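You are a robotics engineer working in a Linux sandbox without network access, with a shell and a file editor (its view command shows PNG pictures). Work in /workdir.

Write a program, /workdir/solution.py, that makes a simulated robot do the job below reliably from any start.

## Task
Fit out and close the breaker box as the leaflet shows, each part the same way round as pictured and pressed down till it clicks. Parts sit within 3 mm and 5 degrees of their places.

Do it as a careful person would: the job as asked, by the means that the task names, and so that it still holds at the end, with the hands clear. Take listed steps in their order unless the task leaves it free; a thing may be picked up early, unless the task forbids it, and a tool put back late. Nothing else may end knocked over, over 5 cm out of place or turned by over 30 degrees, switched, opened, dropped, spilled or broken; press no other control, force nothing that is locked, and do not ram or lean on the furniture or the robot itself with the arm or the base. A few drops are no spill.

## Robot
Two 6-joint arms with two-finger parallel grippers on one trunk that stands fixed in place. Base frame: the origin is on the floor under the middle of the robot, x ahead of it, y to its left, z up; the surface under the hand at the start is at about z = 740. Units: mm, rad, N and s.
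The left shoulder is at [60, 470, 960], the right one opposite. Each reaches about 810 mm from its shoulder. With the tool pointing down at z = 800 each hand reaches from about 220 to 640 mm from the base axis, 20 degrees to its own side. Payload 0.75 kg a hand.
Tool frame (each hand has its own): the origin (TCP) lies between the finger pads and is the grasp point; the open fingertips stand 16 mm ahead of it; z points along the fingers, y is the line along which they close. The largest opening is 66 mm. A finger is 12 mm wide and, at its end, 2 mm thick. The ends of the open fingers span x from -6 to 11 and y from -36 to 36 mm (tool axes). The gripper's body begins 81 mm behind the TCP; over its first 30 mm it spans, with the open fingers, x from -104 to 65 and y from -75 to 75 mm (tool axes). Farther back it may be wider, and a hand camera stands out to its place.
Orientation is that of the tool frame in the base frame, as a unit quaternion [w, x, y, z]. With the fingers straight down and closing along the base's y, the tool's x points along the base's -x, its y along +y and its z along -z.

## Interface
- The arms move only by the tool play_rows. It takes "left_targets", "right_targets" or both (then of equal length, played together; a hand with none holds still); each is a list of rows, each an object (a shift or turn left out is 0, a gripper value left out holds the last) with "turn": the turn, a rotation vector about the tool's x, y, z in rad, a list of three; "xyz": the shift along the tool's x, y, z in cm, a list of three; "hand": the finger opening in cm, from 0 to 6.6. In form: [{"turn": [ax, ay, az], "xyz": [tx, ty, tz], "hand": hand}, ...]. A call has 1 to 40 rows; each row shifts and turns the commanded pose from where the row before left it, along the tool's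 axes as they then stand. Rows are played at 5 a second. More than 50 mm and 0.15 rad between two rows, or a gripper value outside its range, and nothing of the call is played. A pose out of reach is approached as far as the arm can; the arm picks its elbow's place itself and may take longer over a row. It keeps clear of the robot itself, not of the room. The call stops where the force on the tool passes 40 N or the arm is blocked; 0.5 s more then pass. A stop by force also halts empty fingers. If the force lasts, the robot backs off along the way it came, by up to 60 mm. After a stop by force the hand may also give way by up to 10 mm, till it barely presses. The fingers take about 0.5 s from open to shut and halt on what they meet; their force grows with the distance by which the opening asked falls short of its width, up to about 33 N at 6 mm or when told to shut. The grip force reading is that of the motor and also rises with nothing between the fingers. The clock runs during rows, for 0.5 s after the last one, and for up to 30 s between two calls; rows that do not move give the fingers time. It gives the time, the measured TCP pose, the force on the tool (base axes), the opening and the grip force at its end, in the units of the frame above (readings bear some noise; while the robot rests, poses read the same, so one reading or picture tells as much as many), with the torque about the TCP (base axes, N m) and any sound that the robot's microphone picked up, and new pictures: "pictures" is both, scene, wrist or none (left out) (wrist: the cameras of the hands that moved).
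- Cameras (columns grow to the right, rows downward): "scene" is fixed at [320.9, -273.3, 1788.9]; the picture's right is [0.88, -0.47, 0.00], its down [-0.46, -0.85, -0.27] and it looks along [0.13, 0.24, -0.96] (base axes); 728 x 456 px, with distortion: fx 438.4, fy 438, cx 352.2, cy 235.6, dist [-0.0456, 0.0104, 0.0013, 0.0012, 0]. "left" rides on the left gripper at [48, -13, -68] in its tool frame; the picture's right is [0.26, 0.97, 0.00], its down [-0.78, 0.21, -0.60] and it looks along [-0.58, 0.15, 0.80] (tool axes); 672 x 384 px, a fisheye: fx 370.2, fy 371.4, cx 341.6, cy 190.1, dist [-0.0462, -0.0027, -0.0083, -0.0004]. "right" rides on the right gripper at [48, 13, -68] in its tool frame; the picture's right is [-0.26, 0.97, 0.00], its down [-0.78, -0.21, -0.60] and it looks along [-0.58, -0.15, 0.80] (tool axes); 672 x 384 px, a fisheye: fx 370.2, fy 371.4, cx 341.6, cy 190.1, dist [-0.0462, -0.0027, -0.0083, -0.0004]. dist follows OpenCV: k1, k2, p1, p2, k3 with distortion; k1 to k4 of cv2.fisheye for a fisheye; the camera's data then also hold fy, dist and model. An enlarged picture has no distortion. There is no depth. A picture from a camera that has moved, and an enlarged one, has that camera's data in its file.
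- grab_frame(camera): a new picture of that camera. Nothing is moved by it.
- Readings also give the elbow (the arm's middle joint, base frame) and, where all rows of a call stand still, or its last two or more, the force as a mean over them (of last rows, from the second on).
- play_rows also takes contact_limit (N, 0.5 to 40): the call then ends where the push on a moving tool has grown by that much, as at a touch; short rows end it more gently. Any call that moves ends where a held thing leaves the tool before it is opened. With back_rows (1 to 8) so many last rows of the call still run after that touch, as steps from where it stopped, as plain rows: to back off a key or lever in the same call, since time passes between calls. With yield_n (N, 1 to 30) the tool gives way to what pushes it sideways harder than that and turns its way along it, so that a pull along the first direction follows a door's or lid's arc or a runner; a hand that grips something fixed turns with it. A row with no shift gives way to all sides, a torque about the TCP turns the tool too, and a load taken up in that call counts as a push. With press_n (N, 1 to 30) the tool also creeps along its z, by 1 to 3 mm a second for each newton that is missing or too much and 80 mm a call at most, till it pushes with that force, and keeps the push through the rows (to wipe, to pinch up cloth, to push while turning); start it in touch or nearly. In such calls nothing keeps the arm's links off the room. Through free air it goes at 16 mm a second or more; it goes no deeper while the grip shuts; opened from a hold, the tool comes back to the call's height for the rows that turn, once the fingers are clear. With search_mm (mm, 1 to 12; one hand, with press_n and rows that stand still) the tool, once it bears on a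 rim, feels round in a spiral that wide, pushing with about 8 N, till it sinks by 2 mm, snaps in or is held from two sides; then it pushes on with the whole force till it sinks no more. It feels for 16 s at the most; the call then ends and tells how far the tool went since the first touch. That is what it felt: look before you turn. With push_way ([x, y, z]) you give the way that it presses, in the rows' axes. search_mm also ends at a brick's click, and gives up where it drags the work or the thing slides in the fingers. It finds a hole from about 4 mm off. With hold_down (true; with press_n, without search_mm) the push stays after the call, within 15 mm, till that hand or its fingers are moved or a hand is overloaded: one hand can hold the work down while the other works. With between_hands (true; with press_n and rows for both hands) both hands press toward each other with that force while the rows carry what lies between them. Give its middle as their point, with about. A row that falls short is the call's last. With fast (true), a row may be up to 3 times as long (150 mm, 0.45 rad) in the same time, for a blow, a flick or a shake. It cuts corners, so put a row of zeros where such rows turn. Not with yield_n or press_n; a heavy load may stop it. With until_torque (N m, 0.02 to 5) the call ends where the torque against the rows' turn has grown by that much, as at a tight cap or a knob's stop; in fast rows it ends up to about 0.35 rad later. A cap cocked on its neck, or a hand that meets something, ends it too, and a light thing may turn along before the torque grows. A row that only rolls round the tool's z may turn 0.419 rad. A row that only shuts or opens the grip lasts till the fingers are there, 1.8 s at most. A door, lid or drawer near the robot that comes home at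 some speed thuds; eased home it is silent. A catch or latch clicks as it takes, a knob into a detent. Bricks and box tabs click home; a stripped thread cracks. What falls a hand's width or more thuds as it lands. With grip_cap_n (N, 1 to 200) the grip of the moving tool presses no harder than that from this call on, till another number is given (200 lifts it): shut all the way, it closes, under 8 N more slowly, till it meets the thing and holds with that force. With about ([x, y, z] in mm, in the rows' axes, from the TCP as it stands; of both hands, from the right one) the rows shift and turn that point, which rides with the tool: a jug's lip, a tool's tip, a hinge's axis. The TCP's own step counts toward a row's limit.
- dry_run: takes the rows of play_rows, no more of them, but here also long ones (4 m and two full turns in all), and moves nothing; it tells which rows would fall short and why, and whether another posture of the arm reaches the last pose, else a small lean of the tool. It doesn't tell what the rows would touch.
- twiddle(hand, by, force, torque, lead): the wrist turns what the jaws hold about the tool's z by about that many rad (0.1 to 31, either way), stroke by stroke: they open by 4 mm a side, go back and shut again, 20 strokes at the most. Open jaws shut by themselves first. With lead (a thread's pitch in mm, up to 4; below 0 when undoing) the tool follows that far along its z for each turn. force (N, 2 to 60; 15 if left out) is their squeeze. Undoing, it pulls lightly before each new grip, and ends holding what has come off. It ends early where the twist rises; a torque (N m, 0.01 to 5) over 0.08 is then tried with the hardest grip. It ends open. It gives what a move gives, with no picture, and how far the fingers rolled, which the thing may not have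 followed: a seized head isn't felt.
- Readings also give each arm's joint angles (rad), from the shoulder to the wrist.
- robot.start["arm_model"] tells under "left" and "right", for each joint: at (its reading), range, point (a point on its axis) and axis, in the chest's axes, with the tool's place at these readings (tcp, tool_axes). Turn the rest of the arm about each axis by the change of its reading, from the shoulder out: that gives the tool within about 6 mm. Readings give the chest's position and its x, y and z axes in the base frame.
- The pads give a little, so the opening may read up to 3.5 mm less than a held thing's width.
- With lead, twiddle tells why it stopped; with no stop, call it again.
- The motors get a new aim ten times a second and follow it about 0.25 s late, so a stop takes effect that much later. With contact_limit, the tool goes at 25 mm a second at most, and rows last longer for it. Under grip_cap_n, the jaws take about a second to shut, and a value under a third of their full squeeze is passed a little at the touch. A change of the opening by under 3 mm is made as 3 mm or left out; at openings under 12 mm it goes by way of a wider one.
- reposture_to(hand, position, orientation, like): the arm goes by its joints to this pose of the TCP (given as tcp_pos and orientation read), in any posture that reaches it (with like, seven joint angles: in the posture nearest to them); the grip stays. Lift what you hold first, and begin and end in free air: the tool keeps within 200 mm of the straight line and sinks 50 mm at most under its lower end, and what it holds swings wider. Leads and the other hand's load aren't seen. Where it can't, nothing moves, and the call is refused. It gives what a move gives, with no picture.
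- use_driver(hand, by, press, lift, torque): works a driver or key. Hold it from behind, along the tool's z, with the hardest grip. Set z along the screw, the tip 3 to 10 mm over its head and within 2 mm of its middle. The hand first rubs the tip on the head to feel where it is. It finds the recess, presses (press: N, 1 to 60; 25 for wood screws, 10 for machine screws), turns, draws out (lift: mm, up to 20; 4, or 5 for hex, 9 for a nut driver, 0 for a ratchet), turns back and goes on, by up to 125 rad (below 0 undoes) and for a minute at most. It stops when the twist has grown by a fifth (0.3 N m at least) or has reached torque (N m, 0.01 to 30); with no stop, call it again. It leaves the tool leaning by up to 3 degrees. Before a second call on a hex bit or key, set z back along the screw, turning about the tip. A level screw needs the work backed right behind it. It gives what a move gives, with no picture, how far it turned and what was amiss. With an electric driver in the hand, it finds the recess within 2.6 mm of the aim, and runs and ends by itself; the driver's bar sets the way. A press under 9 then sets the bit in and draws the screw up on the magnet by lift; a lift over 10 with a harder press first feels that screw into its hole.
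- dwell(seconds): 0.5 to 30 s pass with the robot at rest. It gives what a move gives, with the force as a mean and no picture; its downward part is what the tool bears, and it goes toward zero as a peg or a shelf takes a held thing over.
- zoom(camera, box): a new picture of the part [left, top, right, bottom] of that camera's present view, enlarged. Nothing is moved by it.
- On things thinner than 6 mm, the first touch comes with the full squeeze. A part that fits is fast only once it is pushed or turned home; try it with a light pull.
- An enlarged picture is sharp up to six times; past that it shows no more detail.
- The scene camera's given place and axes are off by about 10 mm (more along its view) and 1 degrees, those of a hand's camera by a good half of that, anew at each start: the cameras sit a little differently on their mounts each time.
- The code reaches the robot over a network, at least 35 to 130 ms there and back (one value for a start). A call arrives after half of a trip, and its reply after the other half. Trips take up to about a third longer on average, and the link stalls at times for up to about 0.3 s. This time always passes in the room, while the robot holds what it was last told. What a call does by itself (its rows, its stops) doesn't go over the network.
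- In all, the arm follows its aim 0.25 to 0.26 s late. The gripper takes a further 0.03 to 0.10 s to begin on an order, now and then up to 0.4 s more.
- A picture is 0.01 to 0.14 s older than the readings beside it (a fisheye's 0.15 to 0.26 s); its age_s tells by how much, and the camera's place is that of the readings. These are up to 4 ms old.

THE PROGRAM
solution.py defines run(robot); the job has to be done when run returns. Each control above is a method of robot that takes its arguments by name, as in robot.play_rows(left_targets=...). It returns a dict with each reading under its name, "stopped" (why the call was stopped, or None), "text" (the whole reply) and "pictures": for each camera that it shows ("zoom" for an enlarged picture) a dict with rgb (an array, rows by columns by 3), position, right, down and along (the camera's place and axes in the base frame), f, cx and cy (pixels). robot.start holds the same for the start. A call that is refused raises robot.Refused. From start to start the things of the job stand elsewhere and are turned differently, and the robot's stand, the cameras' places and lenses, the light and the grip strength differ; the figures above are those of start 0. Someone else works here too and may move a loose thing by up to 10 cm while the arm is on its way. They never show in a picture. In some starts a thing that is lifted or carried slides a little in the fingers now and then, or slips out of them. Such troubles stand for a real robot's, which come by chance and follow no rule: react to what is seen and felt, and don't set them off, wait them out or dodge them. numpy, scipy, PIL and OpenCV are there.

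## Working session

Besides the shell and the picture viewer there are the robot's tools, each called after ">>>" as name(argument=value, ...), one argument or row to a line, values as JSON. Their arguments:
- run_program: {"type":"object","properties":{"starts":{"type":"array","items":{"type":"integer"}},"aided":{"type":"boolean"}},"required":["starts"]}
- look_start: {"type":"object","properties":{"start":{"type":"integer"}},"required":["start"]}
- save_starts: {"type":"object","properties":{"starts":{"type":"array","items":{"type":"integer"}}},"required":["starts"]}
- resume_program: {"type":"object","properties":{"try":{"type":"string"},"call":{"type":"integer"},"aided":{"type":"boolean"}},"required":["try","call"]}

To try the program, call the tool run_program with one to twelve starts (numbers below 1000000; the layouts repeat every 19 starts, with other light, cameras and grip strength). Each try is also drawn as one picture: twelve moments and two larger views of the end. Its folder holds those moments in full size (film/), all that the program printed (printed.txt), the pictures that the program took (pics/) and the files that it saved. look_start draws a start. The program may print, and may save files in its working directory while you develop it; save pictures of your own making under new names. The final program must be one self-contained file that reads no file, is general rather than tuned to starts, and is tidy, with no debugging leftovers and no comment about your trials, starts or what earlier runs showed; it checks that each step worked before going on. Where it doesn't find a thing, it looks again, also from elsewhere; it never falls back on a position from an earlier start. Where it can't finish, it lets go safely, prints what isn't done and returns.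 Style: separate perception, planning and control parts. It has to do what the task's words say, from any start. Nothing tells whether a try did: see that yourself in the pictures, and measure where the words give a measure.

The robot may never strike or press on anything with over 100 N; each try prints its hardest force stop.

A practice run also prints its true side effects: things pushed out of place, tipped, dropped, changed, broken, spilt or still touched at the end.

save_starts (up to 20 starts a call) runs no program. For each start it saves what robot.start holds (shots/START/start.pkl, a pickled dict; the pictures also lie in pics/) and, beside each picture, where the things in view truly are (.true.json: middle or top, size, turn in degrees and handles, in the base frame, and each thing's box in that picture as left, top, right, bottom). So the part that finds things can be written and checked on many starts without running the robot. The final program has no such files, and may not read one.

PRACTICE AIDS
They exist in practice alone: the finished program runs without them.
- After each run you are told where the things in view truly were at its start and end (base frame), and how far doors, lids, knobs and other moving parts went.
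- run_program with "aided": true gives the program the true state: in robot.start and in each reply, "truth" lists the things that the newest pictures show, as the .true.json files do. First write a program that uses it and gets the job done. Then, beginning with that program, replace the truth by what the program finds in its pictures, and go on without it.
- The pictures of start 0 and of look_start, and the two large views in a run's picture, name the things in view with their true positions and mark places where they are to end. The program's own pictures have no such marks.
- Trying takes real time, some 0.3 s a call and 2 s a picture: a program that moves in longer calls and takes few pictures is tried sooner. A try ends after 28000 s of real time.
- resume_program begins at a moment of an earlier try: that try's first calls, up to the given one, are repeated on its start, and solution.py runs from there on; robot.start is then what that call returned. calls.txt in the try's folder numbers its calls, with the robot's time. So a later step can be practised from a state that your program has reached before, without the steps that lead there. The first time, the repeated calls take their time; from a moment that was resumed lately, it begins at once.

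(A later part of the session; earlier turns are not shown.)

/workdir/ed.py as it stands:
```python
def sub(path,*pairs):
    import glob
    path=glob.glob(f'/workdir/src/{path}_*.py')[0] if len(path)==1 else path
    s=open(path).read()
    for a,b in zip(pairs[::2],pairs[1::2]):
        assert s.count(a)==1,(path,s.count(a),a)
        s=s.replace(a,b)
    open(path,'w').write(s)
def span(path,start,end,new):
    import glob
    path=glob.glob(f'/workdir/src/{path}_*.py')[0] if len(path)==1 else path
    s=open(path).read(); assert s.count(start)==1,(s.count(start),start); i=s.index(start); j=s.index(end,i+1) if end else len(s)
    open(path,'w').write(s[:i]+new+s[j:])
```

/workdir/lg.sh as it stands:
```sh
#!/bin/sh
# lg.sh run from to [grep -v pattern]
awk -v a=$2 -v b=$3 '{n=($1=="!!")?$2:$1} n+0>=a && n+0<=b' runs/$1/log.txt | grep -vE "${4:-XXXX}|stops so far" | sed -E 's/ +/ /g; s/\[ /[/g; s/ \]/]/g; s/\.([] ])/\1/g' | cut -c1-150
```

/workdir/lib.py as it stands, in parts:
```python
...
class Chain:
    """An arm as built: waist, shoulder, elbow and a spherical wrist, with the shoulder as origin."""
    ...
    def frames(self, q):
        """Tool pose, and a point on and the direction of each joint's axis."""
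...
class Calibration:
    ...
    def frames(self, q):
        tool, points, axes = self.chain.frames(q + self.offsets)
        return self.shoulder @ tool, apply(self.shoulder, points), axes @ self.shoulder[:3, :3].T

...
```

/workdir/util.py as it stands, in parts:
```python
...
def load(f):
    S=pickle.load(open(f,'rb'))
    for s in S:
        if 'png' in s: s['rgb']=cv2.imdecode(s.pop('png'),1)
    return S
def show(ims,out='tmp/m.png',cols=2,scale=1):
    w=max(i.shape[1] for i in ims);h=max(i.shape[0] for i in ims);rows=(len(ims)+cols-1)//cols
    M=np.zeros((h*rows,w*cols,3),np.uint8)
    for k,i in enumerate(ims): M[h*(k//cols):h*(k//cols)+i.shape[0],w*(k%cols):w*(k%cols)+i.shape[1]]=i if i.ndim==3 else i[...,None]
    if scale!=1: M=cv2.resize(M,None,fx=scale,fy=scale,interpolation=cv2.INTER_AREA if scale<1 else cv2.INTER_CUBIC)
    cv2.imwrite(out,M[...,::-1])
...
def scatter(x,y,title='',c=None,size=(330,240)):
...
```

>>> run_program(
  starts=[38,39,40,41,42,43,45,46,47,48],
  aided=true,
)

```text
start 38: the program ran to its end; ended at 1918 s after 1370 calls; force stops 0; side effects: none; picture: runs/019_start38/film.png
truly, at the start (base frame, mm): neutral bar middle [430.0, -235.0, 763.0], turned -90.0 degrees; earth bar middle [430.0, -330.0, 763.0], turned -90.0 degrees; cable entry middle [353.0, -189.0, 755.0], turned -87.0 degrees; cable entry middle [368.0, -280.0, 757.0], turned -90.0 degrees; red-lever main switch middle [662.0, 293.0, 764.0], turned 0.0 degrees; blue-lever safety switch middle [642.0, 190.0, 766.0], turned 5.0 degrees; orange-lever breaker middle [425.0, 250.0, 783.0], turned -90.0 degrees; black-lever breaker middle [425.0, 350.0, 783.0], turned -90.0 degrees; black-lever breaker middle [425.0, 200.0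, 783.0], turned -90.0 degrees; green-lever breaker middle [425.0, 300.0, 783.0], turned -90.0 degrees; green-lever breaker middle [425.0, 150.0, 783.0], turned -90.0 degrees; comb busbar middle [389.0, -89.0, 755.0], turned 6.0 degrees; front cover middle [560.0, -310.0, 778.0], turned -90.0 degrees; blanking plate middle [434.0, -187.0, 754.0], turned 91.0 degrees; blanking plate middle [368.0, -405.0, 754.0], turned -90.0 degrees; breaker box board middle [490.0, -30.0, 748.0], turned -90.0 degrees
truly, at the end (base frame, mm): neutral bar middle [604.0, 19.0, 766.0], turned -90.0 degrees; earth bar middle [604.0, -77.0, 766.0], turned 90.0 degrees; cable entry middle [470.0, -89.0, 763.0], turned 90.0 degrees; cable entry middle [470.0, 31.0, 763.0], turned -90.0 degrees; red-lever main switch middle [546.0, 52.0, 790.0], turned -90.0 degrees; blue-lever safety switch middle [546.0, 16.0, 789.0], turned -90.0 degrees; orange-lever breaker middle [546.0, -11.0, 790.0], turned -91.0 degrees; black-lever breaker middle [546.0, -29.0, 790.0], turned -91.0 degrees; black-lever breaker middle [546.0, -47.0, 790.0], turned -90.0 degrees; green-lever breaker middle [546.0, -83.0, 790.0], turned -90.0 degrees; green-lever breaker middle [546.0, -65.0, 790.0], turned -90.0 degrees; comb busbar middle [511.0, -38.0, 799.0], turned -90.0 degrees; front cover middle [546.0, -29.0, 802.0], turned -90.0 degrees; blanking plate middle [546.0, -119.0, 820.0], turned 90.0 degrees; blanking plate middle [546.0, -101.0, 820.0], turned 90.0 degrees; brown carton left bottom flap middle [383.0, -925.0, 748.0], turned to 0.0 degrees (shut 90.0, open 0.0)
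truly, parts that move: brown carton left bottom flap turns from 90 (shut) to 0 (open) degrees: 0 at the start, 0 to 0 on the way, 0 at the end
Setback: the cable entry does not click
Setback: the fingers were held up
The breaker box is fitted out and closed.

start 39: the program ran to its end; ended at 2370 s after 1663 calls; force stops 1, the hardest at 40 N; side effects: none; picture: runs/019_start39/film.png
truly, at the start (base frame, mm): neutral bar middle [480.0, -185.0, 763.0], turned -90.0 degrees; earth bar middle [480.0, -280.0, 763.0], turned -90.0 degrees; cable entry middle [418.0, -165.0, 757.0], turned -90.0 degrees; cable entry middle [375.0, -41.0, 753.0], turned -163.0 degrees; red-lever main switch middle [615.0, 365.0, 783.0], turned -90.0 degrees; blue-lever safety switch middle [667.0, 286.0, 766.0], turned 29.0 degrees; orange-lever breaker middle [475.0, 300.0, 783.0], turned -90.0 degrees; black-lever breaker middle [475.0, 400.0, 783.0], turned -90.0 degrees; black-lever breaker middle [475.0, 250.0, 783.0], turned -90.0 degrees; green-lever breaker middle [475.0, 350.0, 783.0], turned -90.0 degrees; green-lever breaker middle [475.0, 200.0, 783.0], turned -90.0 degrees; comb busbar middle [428.0, 20.0, 763.0], turned -90.0 degrees; front cover middle [610.0, -260.0, 778.0], turned -90.0 degrees; blanking plate middle [367.0, -291.0, 746.0], turned 173.0 degrees; blanking plate middle [401.0, -365.0, 754.0], turned 41.0 degrees; breaker box board middle [540.0, 20.0, 748.0], turned -90.0 degrees
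truly, at the end (base frame, mm): neutral bar middle [654.0, 67.0, 766.0], turned -90.0 degrees; earth bar middle [654.0, -29.0, 766.0], turned -90.0 degrees; cable entry middle [520.0, 79.0, 763.0], turned -90.0 degrees; cable entry middle [520.0, -41.0, 763.0], turned -90.0 degrees; red-lever main switch middle [596.0, 100.0, 789.0], turned -89.0 degrees; blue-lever safety switch middle [596.0, 65.0, 790.0], turned -89.0 degrees; orange-lever breaker middle [596.0, 37.0, 790.0], turned -89.0 degrees; black-lever breaker middle [596.0, 1.0, 790.0], turned -89.0 degrees; black-lever breaker middle [596.0, 19.0, 790.0], turned -89.0 degrees; green-lever breaker middle [596.0, -35.0, 790.0], turned -90.0 degrees; green-lever breaker middle [596.0, -17.0, 789.0], turned -90.0 degrees; comb busbar middle [561.0, 10.0, 799.0], turned -90.0 degrees; front cover middle [596.0, 19.0, 802.0], turned -90.0 degrees; blanking plate middle [596.0, -71.0, 820.0], turned 90.0 degrees; blanking plate middle [596.0, -53.0, 820.0], turned -90.0 degrees; brown carton left bottom flap middle [433.0, -875.0, 748.0], turned to 0.0 degrees (shut 90.0, open 0.0)
truly, parts that move: brown carton left bottom flap turns from 90 (shut) to 0 (open) degrees: 0 at the start, 0 to 0 on the way, 0 at the end
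Setback: the cable entry does not click
Setback: the fingers were held up
Setback: the safety switch cannot be turned the right way
Setback: the green breaker does not click
Setback: the green breaker does not click
Setback: the green breaker does not click
Setback: the green breaker does not click
The breaker box is fitted out and closed.

start 40: the program ran to its end; ended at 1514 s after 1016 calls; force stops 2, the hardest at 48 N; side effects: none; picture: runs/019_start40/film.png
truly, at the start (base frame, mm): neutral bar middle [331.0, -188.0, 754.0], turned -26.0 degrees; earth bar middle [380.0, -330.0, 763.0], turned -90.0 degrees; cable entry middle [343.0, -301.0, 755.0], turned 138.0 degrees; cable entry middle [286.0, -302.0, 755.0], turned 13.0 degrees; red-lever main switch middle [515.0, 315.0, 783.0], turned -90.0 degrees; blue-lever safety switch middle [612.0, 195.0, 764.0], turned 0.0 degrees; orange-lever breaker middle [375.0, 250.0, 783.0], turned -90.0 degrees; black-lever breaker middle [375.0, 350.0, 783.0], turned -90.0 degrees; black-lever breaker middle [375.0, 200.0, 783.0], turned -90.0 degrees; green-lever breaker middle [375.0, 300.0, 783.0], turned -90.0 degrees; green-lever breaker middle [375.0, 150.0, 783.0], turned -90.0 degrees; comb busbar middle [328.0, -30.0, 763.0], turned -90.0 degrees; front cover middle [510.0, -310.0, 778.0], turned -90.0 degrees; blanking plate middle [318.0, -355.0, 754.0], turned -90.0 degrees; blanking plate middle [349.0, -422.0, 754.0], turned -172.0 degrees; breaker box board middle [440.0, -30.0, 748.0], turned -90.0 degrees
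truly, at the end (base frame, mm): neutral bar middle [552.0, 19.0, 766.0], turned 90.0 degrees; earth bar middle [552.0, -77.0, 766.0], turned 90.0 degrees; cable entry middle [418.0, -89.0, 763.0], turned 91.0 degrees; cable entry middle [418.0, 31.0, 763.0], turned 90.0 degrees; red-lever main switch middle [494.0, 52.0, 790.0], turned -90.0 degrees; blue-lever safety switch middle [494.0, 17.0, 789.0], turned -90.0 degrees; orange-lever breaker middle [494.0, -11.0, 790.0], turned -90.0 degrees; black-lever breaker middle [494.0, -47.0, 790.0], turned -90.0 degrees; black-lever breaker middle [494.0, -29.0, 790.0], turned -90.0 degrees; green-lever breaker middle [494.0, -83.0, 790.0], turned -90.0 degrees; green-lever breaker middle [494.0, -65.0, 790.0], turned -90.0 degrees; comb busbar middle [459.0, -38.0, 799.0], turned -90.0 degrees; front cover middle [494.0, -29.0, 802.0], turned -90.0 degrees; blanking plate middle [494.0, -119.0, 820.0], turned -90.0 degrees; blanking plate middle [494.0, -101.0, 820.0], turned 91.0 degrees; blue work t-shirt middle [473.0, 563.0, 788.0], its own corners (two of the hem, then the upper outer ends) [[464.0, 657.0, 747.0], [492.0, 553.0, 746.0], [343.0, 643.0, 756.0], [532.0, 632.0, 745.0]], the middle of its top edge [440.0, 452.0, 748.0], 12% lying open
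truly, parts that move: brown carton left bottom flap turns from 90 (shut) to 0 (open) degrees: 0 at the start, 0 to 0 on the way, 0 at the end
Setback: the right arm was stopped: stopped in row 5 (right hand): the held thing left the tool; the commanded pose is now the measured one
The breaker box is fitted out and closed.

start 41: the program ran to its end; ended at 1888 s after 1267 calls; force stops 0; side effects: none; picture: runs/019_start41/film.png
truly, at the start (base frame, mm): neutral bar middle [321.0, -77.0, 750.0], turned -88.0 degrees; earth bar middle [430.0, -330.0, 763.0], turned -90.0 degrees; cable entry middle [368.0, -215.0, 757.0], turned -90.0 degrees; cable entry middle [424.0, -183.0, 755.0], turned 176.0 degrees; red-lever main switch middle [660.0, 320.0, 764.0], turned 0.0 degrees; blue-lever safety switch middle [667.0, 135.0, 763.0], turned 0.0 degrees; orange-lever breaker middle [425.0, 250.0, 783.0], turned -90.0 degrees; black-lever breaker middle [425.0, 350.0, 783.0], turned -90.0 degrees; black-lever breaker middle [425.0, 200.0, 783.0], turned -90.0 degrees; green-lever breaker middle [425.0, 300.0, 783.0], turned -90.0 degrees; green-lever breaker middle [425.0, 150.0, 783.0], turned -90.0 degrees; comb busbar middle [378.0, -30.0, 763.0], turned -90.0 degrees; front cover middle [560.0, -310.0, 778.0], turned -90.0 degrees; blanking plate middle [368.0, -355.0, 754.0], turned -90.0 degrees; blanking plate middle [428.0, -417.0, 754.0], turned -123.0 degrees; breaker box board middle [490.0, -30.0, 748.0], turned -90.0 degrees
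truly, at the end (base frame, mm): neutral bar middle [602.0, 18.0, 766.0], turned 90.0 degrees; earth bar middle [603.0, -78.0, 766.0], turned 90.0 degrees; cable entry middle [468.0, 29.0, 763.0], turned -89.0 degrees; cable entry middle [469.0, -91.0, 763.0], turned 91.0 degrees; red-lever main switch middle [544.0, 50.0, 790.0], turned -89.0 degrees; blue-lever safety switch middle [544.0, 14.0, 789.0], turned -90.0 degrees; orange-lever breaker middle [545.0, -13.0, 790.0], turned -90.0 degrees; black-lever breaker middle [545.0, -31.0, 790.0], turned -90.0 degrees; black-lever breaker middle [545.0, -49.0, 790.0], turned -90.0 degrees; green-lever breaker middle [545.0, -85.0, 790.0], turned -90.0 degrees; green-lever breaker middle [545.0, -67.0, 789.0], turned -90.0 degrees; comb busbar middle [509.0, -40.0, 799.0], turned -90.0 degrees; front cover middle [545.0, -31.0, 802.0], turned -90.0 degrees; blanking plate middle [545.0, -103.0, 820.0], turned -90.0 degrees; blanking plate middle [545.0, -121.0, 820.0], turned 90.0 degrees; brown carton left bottom flap middle [383.0, -925.0, 748.0], turned to 0.0 degrees (shut 90.0, open 0.0)
truly, parts that move: brown carton left bottom flap turns from 90 (shut) to 0 (open) degrees: 0 at the start, 0 to 0 on the way, 0 at the end
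Setback: the cable entry does not click
Setback: the fingers were held up
Setback: the fingers were held up
The breaker box is fitted out and closed.

start 42: the program ran to its end; ended at 1283 s after 885 calls; force stops 1, the hardest at 40 N; side effects: none; picture: runs/019_start42/film.png
truly, at the start (base frame, mm): neutral bar middle [380.0, -135.0, 763.0], turned -90.0 degrees; earth bar middle [380.0, -230.0, 763.0], turned -90.0 degrees; cable entry middle [318.0, -115.0, 757.0], turned -90.0 degrees; cable entry middle [318.0, -180.0, 757.0], turned -90.0 degrees; red-lever main switch middle [589.0, 411.0, 766.0], turned -14.0 degrees; blue-lever safety switch middle [580.0, 299.0, 766.0], turned 47.0 degrees; orange-lever breaker middle [375.0, 350.0, 783.0], turned -90.0 degrees; black-lever breaker middle [375.0, 450.0, 783.0], turned -90.0 degrees; black-lever breaker middle [375.0, 300.0, 783.0], turned -90.0 degrees; green-lever breaker middle [375.0, 400.0, 783.0], turned -90.0 degrees; green-lever breaker middle [375.0, 250.0, 783.0], turned -90.0 degrees; comb busbar middle [328.0, 70.0, 763.0], turned -90.0 degrees; front cover middle [567.0, -268.0, 776.0], turned -95.0 degrees; blanking plate middle [318.0, -255.0, 754.0], turned -90.0 degrees; blanking plate middle [289.0, -330.0, 754.0], turned -15.0 degrees; breaker box board middle [440.0, 70.0, 748.0], turned -90.0 degrees
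truly, at the end (base frame, mm): neutral bar middle [552.0, 119.0, 766.0], turned -90.0 degrees; earth bar middle [552.0, 23.0, 766.0], turned 90.0 degrees; cable entry middle [417.0, 131.0, 763.0], turned -90.0 degrees; cable entry middle [417.0, 11.0, 763.0], turned 90.0 degrees; red-lever main switch middle [494.0, 152.0, 789.0], turned -90.0 degrees; blue-lever safety switch middle [494.0, 116.0, 790.0], turned -90.0 degrees; orange-lever breaker middle [494.0, 89.0, 790.0], turned -90.0 degrees; black-lever breaker middle [494.0, 71.0, 790.0], turned -90.0 degrees; black-lever breaker middle [494.0, 53.0, 790.0], turned -90.0 degrees; green-lever breaker middle [494.0, 35.0, 790.0], turned -90.0 degrees; green-lever breaker middle [494.0, 17.0, 790.0], turned -90.0 degrees; comb busbar middle [458.0, 62.0, 799.0], turned -90.0 degrees; front cover middle [494.0, 71.0, 802.0], turned -90.0 degrees; blanking plate middle [494.0, -19.0, 820.0], turned 90.0 degrees; blanking plate middle [494.0, -1.0, 820.0], turned -89.0 degrees; brown carton left bottom flap middle [333.0, -825.0, 748.0], turned to 0.0 degrees (shut 90.0, open 0.0)
truly, parts that move: brown carton left bottom flap turns from 90 (shut) to 0 (open) degrees: 0 at the start, 0 to 0 on the way, 0 at the end
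Setback: the fingers were held up
The breaker box is fitted out and closed.

start 43: the program ran to its end; ended at 1811 s after 1251 calls; force stops 0; side effects: none; picture: runs/019_start43/film.png
truly, at the start (base frame, mm): neutral bar middle [480.0, -185.0, 763.0], turned -90.0 degrees; earth bar middle [491.0, -258.0, 754.0], turned -167.0 degrees; cable entry middle [418.0, -165.0, 757.0], turned -90.0 degrees; cable entry middle [368.0, -146.0, 752.0], turned 56.0 degrees; red-lever main switch middle [615.0, 365.0, 783.0], turned -90.0 degrees; blue-lever safety switch middle [712.0, 250.0, 764.0], turned 5.0 degrees; orange-lever breaker middle [475.0, 300.0, 783.0], turned -90.0 degrees; black-lever breaker middle [475.0, 400.0, 783.0], turned -90.0 degrees; black-lever breaker middle [475.0, 250.0, 783.0], turned -90.0 degrees; green-lever breaker middle [475.0, 350.0, 783.0], turned -90.0 degrees; green-lever breaker middle [475.0, 200.0, 783.0], turned -90.0 degrees; comb busbar middle [428.0, 20.0, 763.0], turned -90.0 degrees; front cover middle [610.0, -260.0, 778.0], turned -90.0 degrees; blanking plate middle [418.0, -305.0, 754.0], turned -90.0 degrees; blanking plate middle [369.0, -374.0, 751.0], turned 58.0 degrees; breaker box board middle [540.0, 20.0, 748.0], turned -90.0 degrees
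truly, at the end (base frame, mm): earth bar middle [655.0, -29.0, 766.0], turned 90.0 degrees; cable entry middle [521.0, 79.0, 763.0], turned -90.0 degrees; cable entry middle [521.0, -41.0, 763.0], turned 90.0 degrees; red-lever main switch middle [597.0, 100.0, 790.0], turned -89.0 degrees; blue-lever safety switch middle [597.0, 64.0, 790.0], turned -89.0 degrees; orange-lever breaker middle [597.0, 37.0, 790.0], turned -89.0 degrees; black-lever breaker middle [597.0, 1.0, 790.0], turned -90.0 degrees; black-lever breaker middle [597.0, 19.0, 790.0], turned -90.0 degrees; green-lever breaker middle [597.0, -35.0, 790.0], turned -90.0 degrees; green-lever breaker middle [597.0, -17.0, 790.0], turned -90.0 degrees; front cover middle [597.0, 19.0, 802.0], turned -90.0 degrees; blanking plate middle [597.0, -71.0, 820.0], turned 90.0 degrees; blanking plate middle [597.0, -53.0, 820.0], turned -90.0 degrees; brown carton left bottom flap middle [433.0, -875.0, 748.0], turned to 0.0 degrees (shut 90.0, open 0.0); brown carton front bottom flap middle [429.0, -910.0, 742.0], turned to 0.0 degrees (shut 90.0, open 0.0); laundry tub middle [550.0, 605.0, 775.0], turned 180.0 degrees
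truly, parts that move: brown carton left bottom flap turns from 90 (shut) to 0 (open) degrees: 0 at the start, 0 to 0 on the way, 0 at the end; brown carton front bottom flap turns from 90 (shut) to 0 (open) degrees: 0 at the start, 0 to 0 on the way, 0 at the end
Setback: the left arm was stopped: stopped in row 4 (left hand): the held thing left the tool; the commanded pose is now the measured one
Setback: there is no hold on the neutral bar
Setback: the fingers were held up
Setback: the fingers were held up
Setback: the fingers were held up
Setback: the blanking plate has turned in the fingers
The breaker box is fitted out and closed.

start 45: the program ran to its end; ended at 0 s after 0 calls; force stops 0; side effects: none; picture: runs/019_start45/film.png
truly, at the start (base frame, mm): neutral bar middle [380.0, -285.0, 763.0], turned -90.0 degrees; earth bar middle [380.0, -380.0, 763.0], turned -90.0 degrees; cable entry middle [318.0, -265.0, 757.0], turned -90.0 degrees; cable entry middle [318.0, -330.0, 757.0], turned -90.0 degrees; red-lever main switch middle [542.0, 244.0, 786.0], turned -32.0 degrees; blue-lever safety switch middle [583.0, 130.0, 766.0], turned 35.0 degrees; orange-lever breaker middle [375.0, 200.0, 783.0], turned -90.0 degrees; black-lever breaker middle [375.0, 300.0, 783.0], turned -90.0 degrees; black-lever breaker middle [375.0, 150.0, 783.0], turned -90.0 degrees; green-lever breaker middle [375.0, 250.0, 783.0], turned -90.0 degrees; green-lever breaker middle [375.0, 100.0, 783.0], turned -90.0 degrees; comb busbar middle [329.0, -80.0, 763.0], turned -90.0 degrees; front cover middle [510.0, -360.0, 778.0], turned -90.0 degrees; blanking plate middle [318.0, -405.0, 754.0], turned -90.0 degrees; blanking plate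 middle [342.0, -496.0, 752.0], turned -61.0 degrees; breaker box base middle [495.0, -80.0, 767.0], turned -90.0 degrees
truly, at the end (base frame, mm): neutral bar middle [380.0, -285.0, 763.0], turned -90.0 degrees; earth bar middle [380.0, -380.0, 763.0], turned -90.0 degrees; cable entry middle [318.0, -265.0, 757.0], turned -90.0 degrees; cable entry middle [318.0, -330.0, 757.0], turned -90.0 degrees; red-lever main switch middle [542.0, 244.0, 786.0], turned -32.0 degrees; blue-lever safety switch middle [583.0, 130.0, 766.0], turned 35.0 degrees; orange-lever breaker middle [375.0, 200.0, 783.0], turned -90.0 degrees; black-lever breaker middle [375.0, 300.0, 783.0], turned -90.0 degrees; black-lever breaker middle [375.0, 150.0, 783.0], turned -90.0 degrees; green-lever breaker middle [375.0, 250.0, 783.0], turned -90.0 degrees; green-lever breaker middle [375.0, 100.0, 783.0], turned -90.0 degrees; comb busbar middle [329.0, -80.0, 763.0], turned -90.0 degrees; front cover middle [510.0, -360.0, 778.0], turned -90.0 degrees; blanking plate middle [318.0, -405.0, 754.0], turned -90.0 degrees; blanking plate middle [342.0, -496.0, 752.0], turned -61.0 degrees; breaker box base middle [495.0, -80.0, 767.0], turned -90.0 degrees
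CRASH

start 46: the program ran to its end; ended at 2101 s after 1466 calls; force stops 1, the hardest at 40 N; side effects: none; picture: runs/019_start46/film.png
truly, at the start (base frame, mm): neutral bar middle [480.0, -135.0, 763.0], turned -90.0 degrees; earth bar middle [480.0, -230.0, 763.0], turned -90.0 degrees; cable entry middle [393.0, -86.0, 755.0], turned 0.0 degrees; cable entry middle [364.0, -27.0, 750.0], turned -66.0 degrees; red-lever main switch middle [686.0, 355.0, 766.0], turned -38.0 degrees; blue-lever safety switch middle [709.0, 270.0, 764.0], turned 0.0 degrees; orange-lever breaker middle [475.0, 350.0, 783.0], turned -90.0 degrees; black-lever breaker middle [475.0, 450.0, 783.0], turned -90.0 degrees; black-lever breaker middle [475.0, 300.0, 783.0], turned -90.0 degrees; green-lever breaker middle [475.0, 400.0, 783.0], turned -90.0 degrees; green-lever breaker middle [475.0, 250.0, 783.0], turned -90.0 degrees; comb busbar middle [428.0, 70.0, 763.0], turned -90.0 degrees; front cover middle [610.0, -210.0, 778.0], turned -90.0 degrees; blanking plate middle [418.0, -255.0, 754.0], turned -90.0 degrees; blanking plate middle [400.0, -361.0, 749.0], turned 91.0 degrees; breaker box board middle [540.0, 70.0, 748.0], turned -90.0 degrees
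truly, at the end (base frame, mm): neutral bar middle [654.0, 117.0, 766.0], turned -90.0 degrees; earth bar middle [654.0, 21.0, 766.0], turned -89.0 degrees; cable entry middle [520.0, 130.0, 763.0], turned 90.0 degrees; cable entry middle [519.0, 10.0, 763.0], turned 89.0 degrees; red-lever main switch middle [596.0, 150.0, 790.0], turned -90.0 degrees; blue-lever safety switch middle [596.0, 114.0, 790.0], turned -90.0 degrees; orange-lever breaker middle [596.0, 88.0, 790.0], turned -90.0 degrees; black-lever breaker middle [596.0, 51.0, 790.0], turned -90.0 degrees; black-lever breaker middle [596.0, 69.0, 790.0], turned -90.0 degrees; green-lever breaker middle [596.0, 15.0, 790.0], turned -90.0 degrees; green-lever breaker middle [596.0, 33.0, 790.0], turned -90.0 degrees; comb busbar middle [561.0, 61.0, 799.0], turned -90.0 degrees; front cover middle [596.0, 69.0, 802.0], turned -90.0 degrees; blanking plate middle [596.0, -3.0, 820.0], turned -91.0 degrees; blanking plate middle [596.0, -21.0, 820.0], turned -91.0 degrees; brown carton left bottom flap middle [433.0, -825.0, 748.0], turned to 0.0 degrees (shut 90.0, open 0.0)
truly, parts that move: brown carton left bottom flap turns from 90 (shut) to 0 (open) degrees: 0 at the start, 0 to 0 on the way, 0 at the end
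Setback: the cable entry does not click
Setback: the fingers were held up
Setback: the fingers were held up
Setback: the left arm was stopped: stopped in row 5 (left hand): the held thing left the tool; the commanded pose is now the measured one
Setback: the fingers were held up
Setback: the left arm was stopped: stopped in row 5 (left hand): the held thing left the tool; the commanded pose is now the measured one
The breaker box is fitted out and closed.

start 47: the program ran to its end; ended at 924 s after 645 calls; force stops 0; side effects: dist entry1 is still touched; picture: runs/019_start47/film.png
truly, at the start (base frame, mm): neutral bar middle [466.0, -137.0, 754.0], turned -16.0 degrees; earth bar middle [480.0, -280.0, 763.0], turned -90.0 degrees; cable entry middle [367.0, -78.0, 747.0], turned 84.0 degrees; cable entry middle [410.0, -253.0, 755.0], turned 151.0 degrees; red-lever main switch middle [689.0, 369.0, 766.0], turned -9.0 degrees; blue-lever safety switch middle [683.0, 236.0, 766.0], turned -12.0 degrees; orange-lever breaker middle [475.0, 300.0, 783.0], turned -90.0 degrees; black-lever breaker middle [475.0, 400.0, 783.0], turned -90.0 degrees; black-lever breaker middle [475.0, 250.0, 783.0], turned -90.0 degrees; green-lever breaker middle [475.0, 350.0, 783.0], turned -90.0 degrees; green-lever breaker middle [475.0, 200.0, 783.0], turned -90.0 degrees; comb busbar middle [428.0, 20.0, 763.0], turned -90.0 degrees; front cover middle [668.0, -272.0, 778.0], turned -95.0 degrees; blanking plate middle [418.0, -305.0, 754.0], turned -90.0 degrees; blanking plate middle [407.0, -401.0, 751.0], turned -147.0 degrees; breaker box board middle [540.0, 20.0, 748.0], turned -90.0 degrees
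truly, at the end (base frame, mm): neutral bar middle [467.0, -137.0, 754.0], turned -16.0 degrees; earth bar middle [480.0, -280.0, 763.0], turned -90.0 degrees; cable entry middle [518.0, 80.0, 786.0], turned -90.0 degrees; cable entry middle [519.0, 79.0, 763.0], turned -90.0 degrees; red-lever main switch middle [689.0, 368.0, 766.0], turned -9.0 degrees; blue-lever safety switch middle [683.0, 235.0, 766.0], turned -12.0 degrees; orange-lever breaker middle [475.0, 300.0, 783.0], turned -90.0 degrees; black-lever breaker middle [475.0, 400.0, 783.0], turned -90.0 degrees; black-lever breaker middle [475.0, 250.0, 783.0], turned -90.0 degrees; green-lever breaker middle [475.0, 350.0, 783.0], turned -90.0 degrees; green-lever breaker middle [475.0, 200.0, 783.0], turned -90.0 degrees; comb busbar middle [429.0, 20.0, 763.0], turned -90.0 degrees; front cover middle [668.0, -272.0, 778.0], turned -95.0 degrees; blanking plate middle [418.0, -305.0, 754.0], turned -90.0 degrees; blanking plate middle [407.0, -403.0, 751.0], turned -147.0 degrees; breaker box board middle [540.0, 20.0, 748.0], turned -90.0 degrees
truly, parts that move: brown carton left bottom flap turns from 90 (shut) to 0 (open) degrees: 0 at the start, 0 to 0 on the way, 0 at the end
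Setback: the cable entry does not click
Setback: the cable entry does not go into its seat
Setback: the cable entry does not go into its seat
Setback: the cable entry does not go into its seat
Setback: the cable entry does not go into its seat
Setback: the cable entry does not go into its seat
Giving up: too many setbacks.  Not done: cable entry, cable entry, neutral bar, earth bar, main switch, safety switch, orange breaker, black breaker, black breaker, green breaker, green breaker, busbar, cover, blanking plate, blanking plate

start 48: the program ran to its end; ended at 1198 s after 794 calls; force stops 0; side effects: none; picture: runs/019_start48/film.png
truly, at the start (base frame, mm): neutral bar middle [430.0, -185.0, 763.0], turned -90.0 degrees; earth bar middle [430.0, -280.0, 763.0], turned -90.0 degrees; cable entry middle [368.0, -165.0, 757.0], turned -90.0 degrees; cable entry middle [368.0, -230.0, 757.0], turned -90.0 degrees; red-lever main switch middle [627.0, 381.0, 766.0], turned 55.0 degrees; blue-lever safety switch middle [571.0, 207.0, 786.0], turned 21.0 degrees; orange-lever breaker middle [425.0, 300.0, 783.0], turned -90.0 degrees; black-lever breaker middle [425.0, 400.0, 783.0], turned -90.0 degrees; black-lever breaker middle [425.0, 250.0, 783.0], turned -90.0 degrees; green-lever breaker middle [425.0, 350.0, 783.0], turned -90.0 degrees; green-lever breaker middle [425.0, 200.0, 783.0], turned -90.0 degrees; comb busbar middle [379.0, 20.0, 763.0], turned -90.0 degrees; front cover middle [560.0, -260.0, 778.0], turned -90.0 degrees; blanking plate middle [368.0, -305.0, 754.0], turned -90.0 degrees; blanking plate middle [348.0, -384.0, 754.0], turned -105.0 degrees; breaker box board middle [490.0, 20.0, 748.0], turned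 -90.0 degrees
truly, at the end (base frame, mm): neutral bar middle [602.0, 69.0, 766.0], turned 90.0 degrees; earth bar middle [602.0, -27.0, 766.0], turned -90.0 degrees; cable entry middle [467.0, 81.0, 763.0], turned -90.0 degrees; cable entry middle [467.0, -39.0, 763.0], turned 90.0 degrees; red-lever main switch middle [544.0, 102.0, 790.0], turned -90.0 degrees; blue-lever safety switch middle [544.0, 66.0, 790.0], turned -90.0 degrees; orange-lever breaker middle [544.0, 39.0, 790.0], turned -90.0 degrees; black-lever breaker middle [544.0, 3.0, 790.0], turned -90.0 degrees; black-lever breaker middle [544.0, 21.0, 790.0], turned -90.0 degrees; green-lever breaker middle [544.0, -15.0, 790.0], turned -90.0 degrees; green-lever breaker middle [544.0, -33.0, 790.0], turned -90.0 degrees; comb busbar middle [508.0, 12.0, 799.0], turned -90.0 degrees; front cover middle [544.0, 21.0, 802.0], turned -90.0 degrees; blanking plate middle [544.0, -69.0, 820.0], turned -91.0 degrees; blanking plate middle [544.0, -51.0, 820.0], turned 90.0 degrees; brown carton left bottom flap middle [383.0, -875.0, 748.0], turned to 0.0 degrees (shut 90.0, open 0.0)
truly, parts that move: brown carton left bottom flap turns from 90 (shut) to 0 (open) degrees: 0 at the start, 0 to 0 on the way, 0 at the end
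The breaker box is fitted out and closed.
```

```bash
cd /workdir; tail -5 runs/019_start45/log.txt; for s in 38 39 40 41 42 43 46 47; do echo == $s; grep -E "SETBACK|!!.*(stopped|pop|thud|crack)" runs/019_start$s/log.txt | cut -c1-150; grep ===== runs/019_start$s/log.txt | tail -1; done
```

```text
    def __init__(s,robot): s.r=robot; s.start=robot.start; s.Refused=robot.Refused; s.n=0; s.truth=robot.start.get('truth'); s.last=robot.start; s.b=s.truth and np.array([t for t in s.truth if 'board' in t['name']][0]['centre'])
                                                                                                                                                                          ~~~~~~~~~~~~~~~~~~~~~~~~~~~~~~~~~~~~~~~~~~~~^^^
IndexError: list index out of range

END {}
== 38
214 SETBACK the cable entry does not click
752 SETBACK the fingers were held up
   !! 878 ['heard: snap, pop'] None
1368 ===== t=1908 real=2068 cpu=112 mem=262 nest
== 39
206 SETBACK the cable entry does not click
406 SETBACK the fingers were held up
712 SETBACK the safety switch cannot be turned the right way
   !! 805 ['heard: snap, pop'] None
   !! 806 ['heard: pop'] None
1016 SETBACK the green breaker does not click
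1095 SETBACK the green breaker does not click
1171 SETBACK the green breaker does not click
1255 SETBACK the green breaker does not click
   !! 1465 ['heard: snap, pop'] None
   !! 1582 ['heard: snap', 'stopped in row 2 (right hand): the force on the tool passed its limit at 40 N (the readings are from after the stop); the 
1631 ===== t=2310 real=2449 cpu=127 mem=276 nest
== 40
   !! 483 ['heard: pop'] None
   !! 523 ['heard: pop'] None
   !! 555 ['stopped in row 2 (right hand): the force on the tool passed its limit at 40 N (the readings are from after the stop); the commanded pose i
   !! 574 ['heard: snap', 'stopped in row 2 (right hand): the force on the tool passed its limit at 48 N (the readings are from after the stop); the c
   !! 848 ['stopped in row 5 (right hand): the held thing left the tool; the commanded pose is now the measured one'] stopped in row 5 (right hand): t
848 SETBACK the right arm was stopped: stopped in row 5 (right hand): the held thing left the tool; the commanded pose is now the measured one
1014 ===== t=1504 real=1637 cpu=89 mem=262 nest
== 41
184 SETBACK the cable entry does not click
893 SETBACK the fingers were held up
923 SETBACK the fingers were held up
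   !! 1106 ['heard: pop, pop'] None
1265 ===== t=1878 real=1916 cpu=105 mem=248 nest
== 42
335 SETBACK the fingers were held up
   !! 446 ['heard: pop'] None
   !! 645 ['heard: pop, pop'] None
   !! 666 ['stopped in row 2 (left hand): the force on the tool passed its limit at 40 N (the readings are from after the stop); the commanded pose is
883 ===== t=1271 real=1270 cpu=80 mem=270 nest
== 43
   !! 290 ['stopped in row 4 (left hand): the held thing left the tool; the commanded pose is now the measured one'] stopped in row 4 (left hand): the
290 SETBACK the left arm was stopped: stopped in row 4 (left hand): the held thing left the tool; the commanded pose is now the measured one
305 SETBACK there is no hold on the neutral bar
335 SETBACK the fingers were held up
364 SETBACK the fingers were held up
   !! 765 ['heard: snap, pop'] None
944 SETBACK the fingers were held up
1099 SETBACK the blanking plate has turned in the fingers
1209 ===== t=1743 real=1811 cpu=106 mem=277 nest
== 46
   !! 255 ['stopped in row 2 (left hand): the force on the tool passed its limit at 40 N (the readings are from after the stop); the commanded pose is
257 SETBACK the cable entry does not click
288 SETBACK the fingers were held up
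462 SETBACK the fingers were held up
   !! 706 ['stopped in row 5 (left hand): the held thing left the tool; the commanded pose is now the measured one'] stopped in row 5 (left hand): the
706 SETBACK the left arm was stopped: stopped in row 5 (left hand): the held thing left the tool; the commanded pose is now the measured one
733 SETBACK the fingers were held up
   !! 975 ['stopped in row 5 (left hand): the held thing left the tool; the commanded pose is now the measured one'] stopped in row 5 (left hand): the
975 SETBACK the left arm was stopped: stopped in row 5 (left hand): the held thing left the tool; the commanded pose is now the measured one
   !! 1082 ['heard: pop'] None
1432 ===== t=2040 real=2106 cpu=115 mem=286 nest
== 47
153 SETBACK the cable entry does not click
260 SETBACK the cable entry does not go into its seat
350 SETBACK the cable entry does not go into its seat
443 SETBACK the cable entry does not go into its seat
543 SETBACK the cable entry does not go into its seat
645 SETBACK the cable entry does not go into its seat
58 ===== t=83 real=97 cpu=19 mem=252 cable entry
```

```bash
cd /workdir && python3 - <<'E'
from ed import *
sub('dev.py',"np.array([t for t in s.truth if 'board' in t['name']][0]['centre'])","[np.array(t['centre'])-((0,0,0) if 'board' in t['name'] else (55,0,19)) for t in s.truth if 'breaker box' in t['name']][0]")
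E
./lg.sh 019_start47 58 262 "glance|held|  fit|lower|travel|wiggle|stray|press" | cut -c1-130
```

```text
58 calibration v58
58 ===== t=83 real=97 cpu=19 mem=252 cable entry
62 lying <cable e [-130 -273 8] t90/90 err [-0.2 -0.5 0.6]> v62 right 34.00 4.74
69 at grasp [0.3 -0.1 0.5] [3.5 0.8 2.6]
70 gripped 34.00 33.10 [-0.1 -0.1 0.4]
73 carrying <cable e [-130 -273 38] t91/90 err [-0.2 0 -0.4]> v73
73 shift in hand [-0.9 -0.2 -0.4 -0.1 -1.6 0]
73 put False [-70.5 61.5 -0.2] [0 0 1]
77 carrying <cable e [-70 61 19] t1/178 err [0.2 0.6 0.5]> v77
77 lined up [0.7 -1 -1.3]
91 lying <cable e [-70 62 9] t1/180 err [0.3 0.1 -0.2]> v91 left 14.00 -0.17
95 at grasp [-0.4 0.3 -1.2] [1.8 -2.2 3.3]
96 gripped 14.00 12.70 [-0.7 0.8 -2.3]
99 carrying <cable e [-69 63 38] t1/180 err [-0.3 -0.1 0.3]> v99
99 shift in hand [1 0.2 0.7 0.6 -0.1 0.2]
99 put True [-21.2 60.2 6.1] [0 -0 1]
103 carrying <cable e [-22 60 37] t2/179 err [0.2 -0.2 -1.5]> v103
111 lined up [-1.6 -0.6 -0.6]
153 SETBACK the cable entry does not click
167 survey v167 <cover [128 -292 31] t0/0 err [-0.2 -0 1.3] dy0> <main sw [148 348 18] t90/90 err [-0.7 -0.8 0]> <safety [143 216 
172 lying <cable e [-173 -98 -1] t91/90 err [-0.1 -0.4 0.1]> v172 left 34.00 8.28
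176 at grasp [-0.8 -0 0.7] [-2.8 10.8 4.8]
177 gripped 34.00 32.80 [-0.7 -0.3 -0.2]
180 carrying <cable e [-174 -96 25] t87/91 err [-0.2 -0.3 0.9]> v180
180 shift in hand [1.4 -0 1.6 -0.1 -3.5 0.3]
180 put False [-70.5 61.5 -0.2] [0 0 1]
184 carrying <cable e [-69 61 21] t0/178 err [-0.1 -0.2 0.2]> v184
184 lined up [1.4 -0.7 0.4]
196 lying <cable e [-70 60 9] t0/180 err [0.1 -0.8 -0.4]> v196 left 14.00 2.43
201 at grasp [0.3 0.8 -0] [1.5 -1 3.4]
202 gripped 14.00 12.70 [0.6 1.1 -0.5]
205 carrying <cable e [-70 61 36] t2/180 err [-0.4 -0.7 -0.3]> v205
205 shift in hand [0.9 0.3 0.5 0.5 -0.6 -0.9]
205 put True [-21.5 59.7 6.2] [-0 0 1]
209 carrying <cable e [-22 62 39] t2/179 err [-0.4 0.4 -0.5]> v209
213 lined up [0.2 0.5 -0.6]
227 carrying <cable e [-23 63 36] t1/179 err [0.2 0.8 -0.9]> v227
233 lined up [0.1 -0.6 0.1]
247 carrying <cable e [-21 62 39] t0/179 err [-0.4 1 -0.8]> v247
249 lined up [-0.5 0.3 -1.7]
260 SETBACK the cable entry does not go into its seat
```

```bash
cd /workdir && for p in 38:752 39:406 41:893 41:923 42:335 43:335 43:364 43:944 46:288 46:462 46:733; do s=${p%:*}; n=${p#*:}; echo == $p; ./lg.sh 019_start$s $((n-16)) $n "glance|held|  fit|wiggle|stray|press|survey|travel" | cut -c1-110 | tail -7; done
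```

```text
== 38:752
740 lying <safety [-97 105 18] t90/90 err [0.3 0 0.2]> v740 right 45.00 1.82
746 lower 13.02 [1.9 1 15.9] [1.9 1 8.7]
747 lower 10.42 [2 0.6 15.6] [1.9 1.7 9.5]
752 at grasp [4 4.2 15.6] [4.2 1 22.2]
== 39:406
398 lying <neutral [-126 -103 15] t1/0 err [0.2 -0.2 0.5] dy0> v398 left 52.00 1.63
401 lower 0.00 [-0.2 1.7 -5.3] [-5 13.2 3.4]
406 at grasp [-0.5 0.1 -4.6] [6.1 -14.9 -7.1]
== 41:893
878 ===== t=1364 real=1413 cpu=79 mem=248 green breaker
883 lying <green b [-65 180 36] t1/0 err [0.3 0.3 0.5] dy-0> v883 right 45.00 1.86
888 lower 0.00 [-2 -3.1 -6] [-9.7 -12.1 5.3]
893 at grasp [-1.2 -2.4 -4.7] [-6.9 -9.1 3.4]
== 41:923
912 lying <green b [-64 180 36] t1/0 err [0.5 -0 0.8] dy0> v912 right 45.00 1.88
917 lower 2.66 [0.2 -2 0.9] [-3.3 -5 4.6]
918 lower 0.00 [-0.5 -2.8 -3.9] [-9 -9 5.8]
923 at grasp [-2.2 -2.7 -5.1] [-6.2 -7.6 4.3]
== 42:335
 !! 319 ['heard: snap'] None
322 ===== t=510 real=495 cpu=40 mem=270 safety switch
327 lying <safety [140 229 18] t90/90 err [0 -0.1 0.1]> v327 left 45.00 6.42
329 lower 14.42 [1.4 -0.7 17] [-7.2 3 6.2]
330 lower 11.54 [1.9 -0.9 17.5] [-14.8 5 7.9]
335 at grasp [6 -1.7 16.9] [-5.5 2 24.6]
== 43:335
319 lying <neutral [38 48 21] t8/3 err [0.2 -1 1.7] dy-2> v319 left 52.00 5.57
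324 lying <neutral [39 49 19] t3/3 err [0.8 -0.4 0.1] dy-1> v324 left 52.00 4.74
329 lower 12.95 [1.4 -0.7 15.5] [-2.3 2.2 0.4]
330 lower 10.36 [1.4 -0.7 15.5] [0 0.7 0.9]
335 at grasp [1.9 -2.7 6.3] [0.9 -0.8 3.3]
== 43:364
354 lying <neutral [39 49 20] t3/3 err [1.1 -0.3 0.8] dy-1> v354 left 52.00 2.43
358 lower 17.07 [1.1 0.5 18.9] [-2.3 3.6 -2.1]
359 lower 14.22 [1.5 -2.1 21.7] [-8.8 9.6 2]
364 at grasp [1.8 -2.8 8.2] [-6.6 7.1 2.8]
== 43:944
929 lying <busbar [-111 0 14] t1/0 err [0.7 -0.8 -1] dy-0> v929 left 18.00 0.19
936 lower 8.51 [3.1 -5.3 12.6] [4.7 -9.5 -8.5]
937 lower 5.67 [2.4 -3.2 8.2] [-0.4 2.2 4]
938 lower 2.84 [2.9 -3.1 6.9] [-0.1 -0.5 4]
939 lower 0.00 [2.5 -3.2 1.9] [-1.2 1.5 3.9]
944 at grasp [2.1 -3.7 3.6] [2.9 -7.4 -7.1]
== 46:288
278 lying <cable e [-21 -60 13] t177/180 err [2 -2 -2.4]> v278 left 14.00 13.94
283 lower 14.63 [-0.4 -0.6 20.2] [16.8 -10.8 -8]
288 at grasp [2.8 -2.2 5.1] [-13.1 8.4 3.3]
== 46:462
446 ===== t=661 real=650 cpu=51 mem=286 neutral bar
456 lower 11.92 [2.3 -2.3 16] [12.1 -7.1 -6.9]
457 lower 8.94 [2.7 -1.3 14.4] [2.6 -1.3 3.4]
462 at grasp [4.2 -0.7 3.8] [-12.2 5.6 4]
== 46:733
724 lying <main sw [25 287 19] t90/90 err [-0.4 -0.2 0.8]> v724 left 45.00 3.44
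728 lower 8.56 [3.7 0.1 13.1] [-10 -0.1 2.4]
733 at grasp [2.1 -0.3 5.2] [14.7 1.2 -6.6]
```

```bash
cd /workdir && cat > jl.py <<'E'
import numpy as np,pickle,glob
from lib import *
from util import *
np.set_printoptions(precision=1,suppress=True,linewidth=200,legacy='1.25')
ch=Chain(pickle.load(open('shots/0/start.pkl','rb'))['arm_model']['left'])
def jl(run):
    R=[l.split() for l in open(f'runs/{run}/joints.txt')]; A=np.array([[float(v) for v in r[:2]+r[3:]] for r in R])
    d=dict(n=A[:,0],side=A[:,1],rows=A[:,2],still=A[:,3],load=A[:,4],q0=A[:,5:11],a0=A[:,11:17],a=A[:,17:23],q=A[:,23:29],f=A[:,29:],who=np.array([r[2] for r in R]))
    G=[]
    for q in d['q']:
        t,p,ax=ch.frames(q); h=p[3]+100*t[:3,2]
        g=lambda j,c: np.cross(c-p[j],-Z)@ax[j]/1000
        G.append([g(1,p[2]),g(2,p[3]),g(2,h)-g(2,p[3]),g(3,h),g(4,h)])
    d['g']=np.array(G); return d
E
python3 - <<'E'
from jl import *
ims=[]
for s in (39,41,46,48):
    d=jl(f'019_start{s}'); m=(d['side']==1)&np.isin(d['who'],['settle','lower','glide','swing'])
    for j in (0,1,2,4):
        dq=(d['q']-d['q0'])[m,j]*1000; lag=(d['a']-d['q'])[m,j]*1000
        ims.append(scatter(np.arcsinh(dq/3)+np.random.randn(len(dq))*0.04,lag,f'{s} j{j}',[['settle','lower','glide','swing'].index(w) for w in d['who'][m]],(370,240)))
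show(ims,cols=4)
E
```

```text
(no output)
```

View /workdir/tmp/m.png

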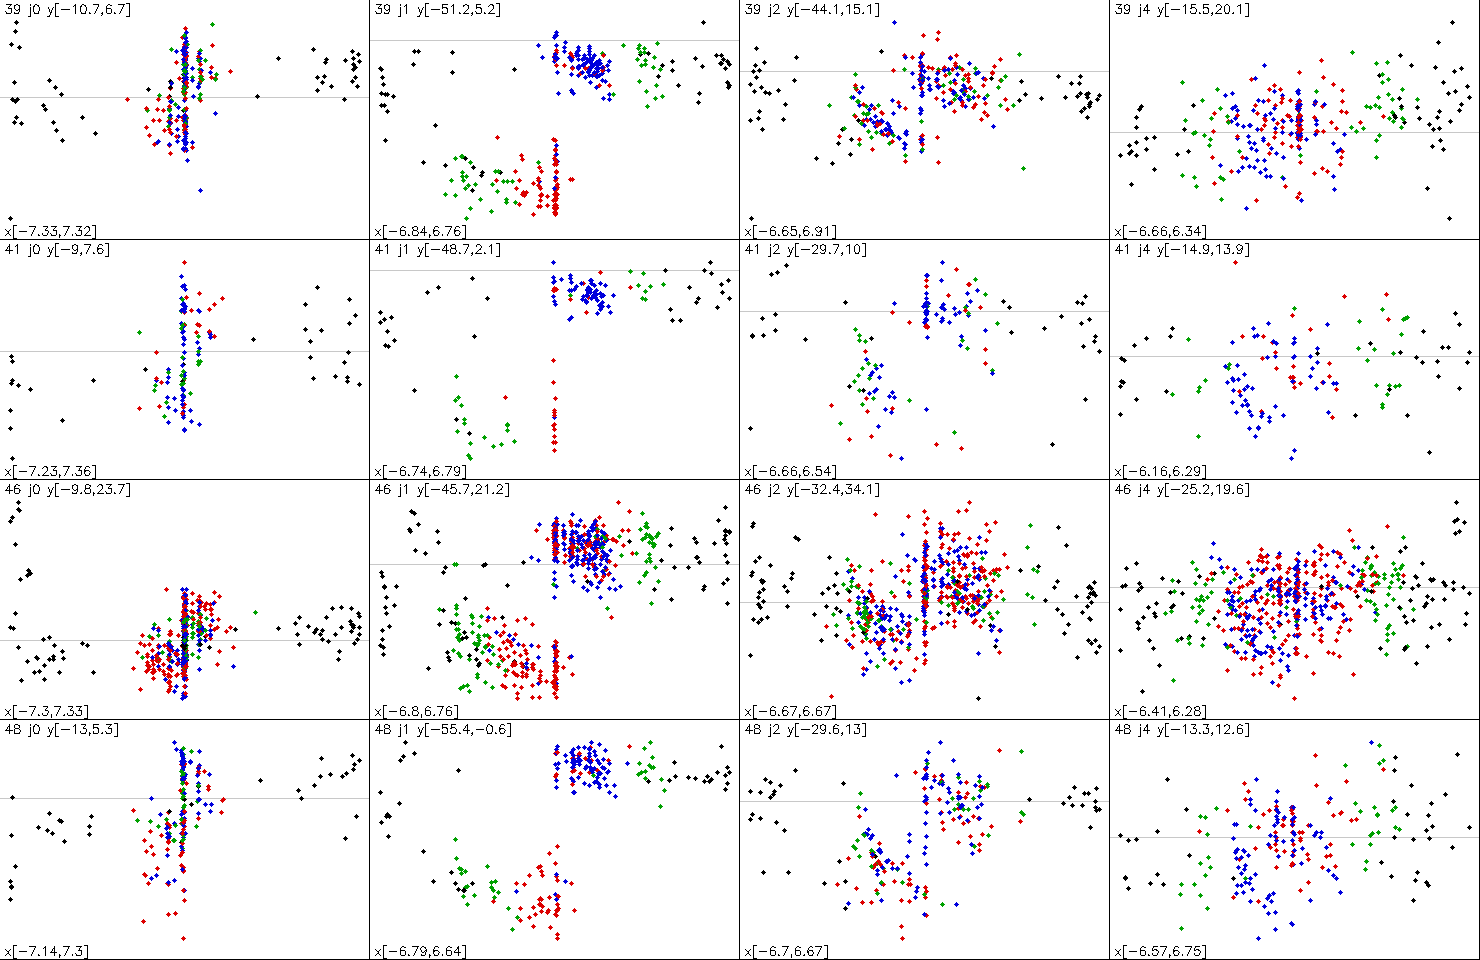

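```bash
cd /workdir && python3 - <<'E'
from jl import *
for s,a,b in ((41,884,893),(39,399,406)):
    d=jl(f'019_start{s}')
    for i in np.flatnonzero((d['n']>=a)&(d['n']<=b)):
        print(int(d['n'][i]),d['who'][i][:3],int(d['rows'][i]),'da',((d['a']-d['a0'])[i,[0,1,2,4]]*1000).round().astype(int),'dq',((d['q']-d['q0'])[i,[0,1,2,4]]*1000).round().astype(int),'lag',((d['a']-d['q'])[i]*1000).round().astype(int),d['f'][i].round())
    print(d['q'][i].round(2).tolist())
E
grep -E "^(886|887) " runs/019_start41/calls.txt | cut -c1-300; ls runs/019_start41 | grep -vE "^(v|s|job)[0-9]"
```

```text
884 set 1 da [  2   1   9 -12] dq [  5   3   7 -21] lag [ -1   8 -40  -8   8  16] [5. 4. 0.]
885 set 1 da [ 0  4 -9  4] dq [ 0  2 -3  4] lag [ -1  10 -46 -15   9  24] [-10. -12.   4.]
886 set 1 da [ 1  1  4 -2] dq [ 0  1 -2  0] lag [  0  10 -40 -24   6  38] [3. 4. 2.]
887 gli 4 da [-1 40 -9 -9] dq [  0  41  -4 -10] lag [  0   9 -44 -12   7  22] [ -8. -12.   5.]
888 low 1 da [ 1 14 -3 -3] dq [ 0 17 -8  0] lag [  0   6 -39  -5   4  14] [-10. -12.   5.]
889 set 1 da [0 0 0 0] dq [ 0  0 -2  0] lag [  0   6 -37  -5   4   9] [ -8. -10.   5.]
890 set 1 da [ 0  0 -4  0] dq [0 0 0 0] lag [  0   6 -42  -2   4   9] [-6. -8.  3.]
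891 set 1 da [ 0  0 -1  0] dq [0 0 0 0] lag [  1   5 -42 -24   4  35] [-1. -2.  3.]
892 set 1 da [0 0 1 0] dq [0 0 0 0] lag [  0   6 -42 -23   4  36] [-1. -1.  2.]
893 set 1 da [0 0 0 0] dq [ 0  0  0 -2] lag [  0   6 -42 -14   6  28] [-7. -9.  3.]
[0.88, 1.09, 0.94, 1.31, 0.56, -1.63]
399 gli 1 da [ -9 -22 -27  16] dq [ -4  -2 -12  12] lag [ -4 -35 -13  14   0 -14] [-2.  3. -4.]
400 gli 5 da [  0  67  12 -38] dq [ -2  51  -2 -26] lag [ -2 -19   1   1 -12  -4] [-4.  8.  5.]
401 low 1 da [ 1 14 -2 -9] dq [  0  12  -1 -14] lag [ -1 -17   0  -5  -7   1] [-5. 13.  3.]
402 set 1 da [  4 -23  -3   4] dq [ 0  0 -4  4] lag [  3 -40   0  -4  -7   7] [-1.  3. -4.]
403 set 1 da [  0 -10   3  -4] dq [ 0  0 -2  0] lag [  3 -49   5  -9 -11   6] [ 1. -4. -6.]
404 set 1 da [ 0 -1  6 -8] dq [ 0  0  0 -7] lag [  4 -50  11 -10 -12   6] [  6. -13.  -8.]
405 set 1 da [0 0 3 1] dq [0 0 2 0] lag [  4 -50  12 -15 -12  13] [  8. -16.  -6.]
406 set 1 da [0 0 0 0] dq [ 0  0  2 -2] lag [  4 -50  10 -19 -10  17] [  6. -15.  -7.]
[1.12, 0.98, 1.1, -0.69, 0.56, 1.03]
886 1374.6 s play_rows
887 1376.0 s play_rows
calls.txt
film
film.png
joints.txt
log.txt
pics
printed.txt
solution.py
```

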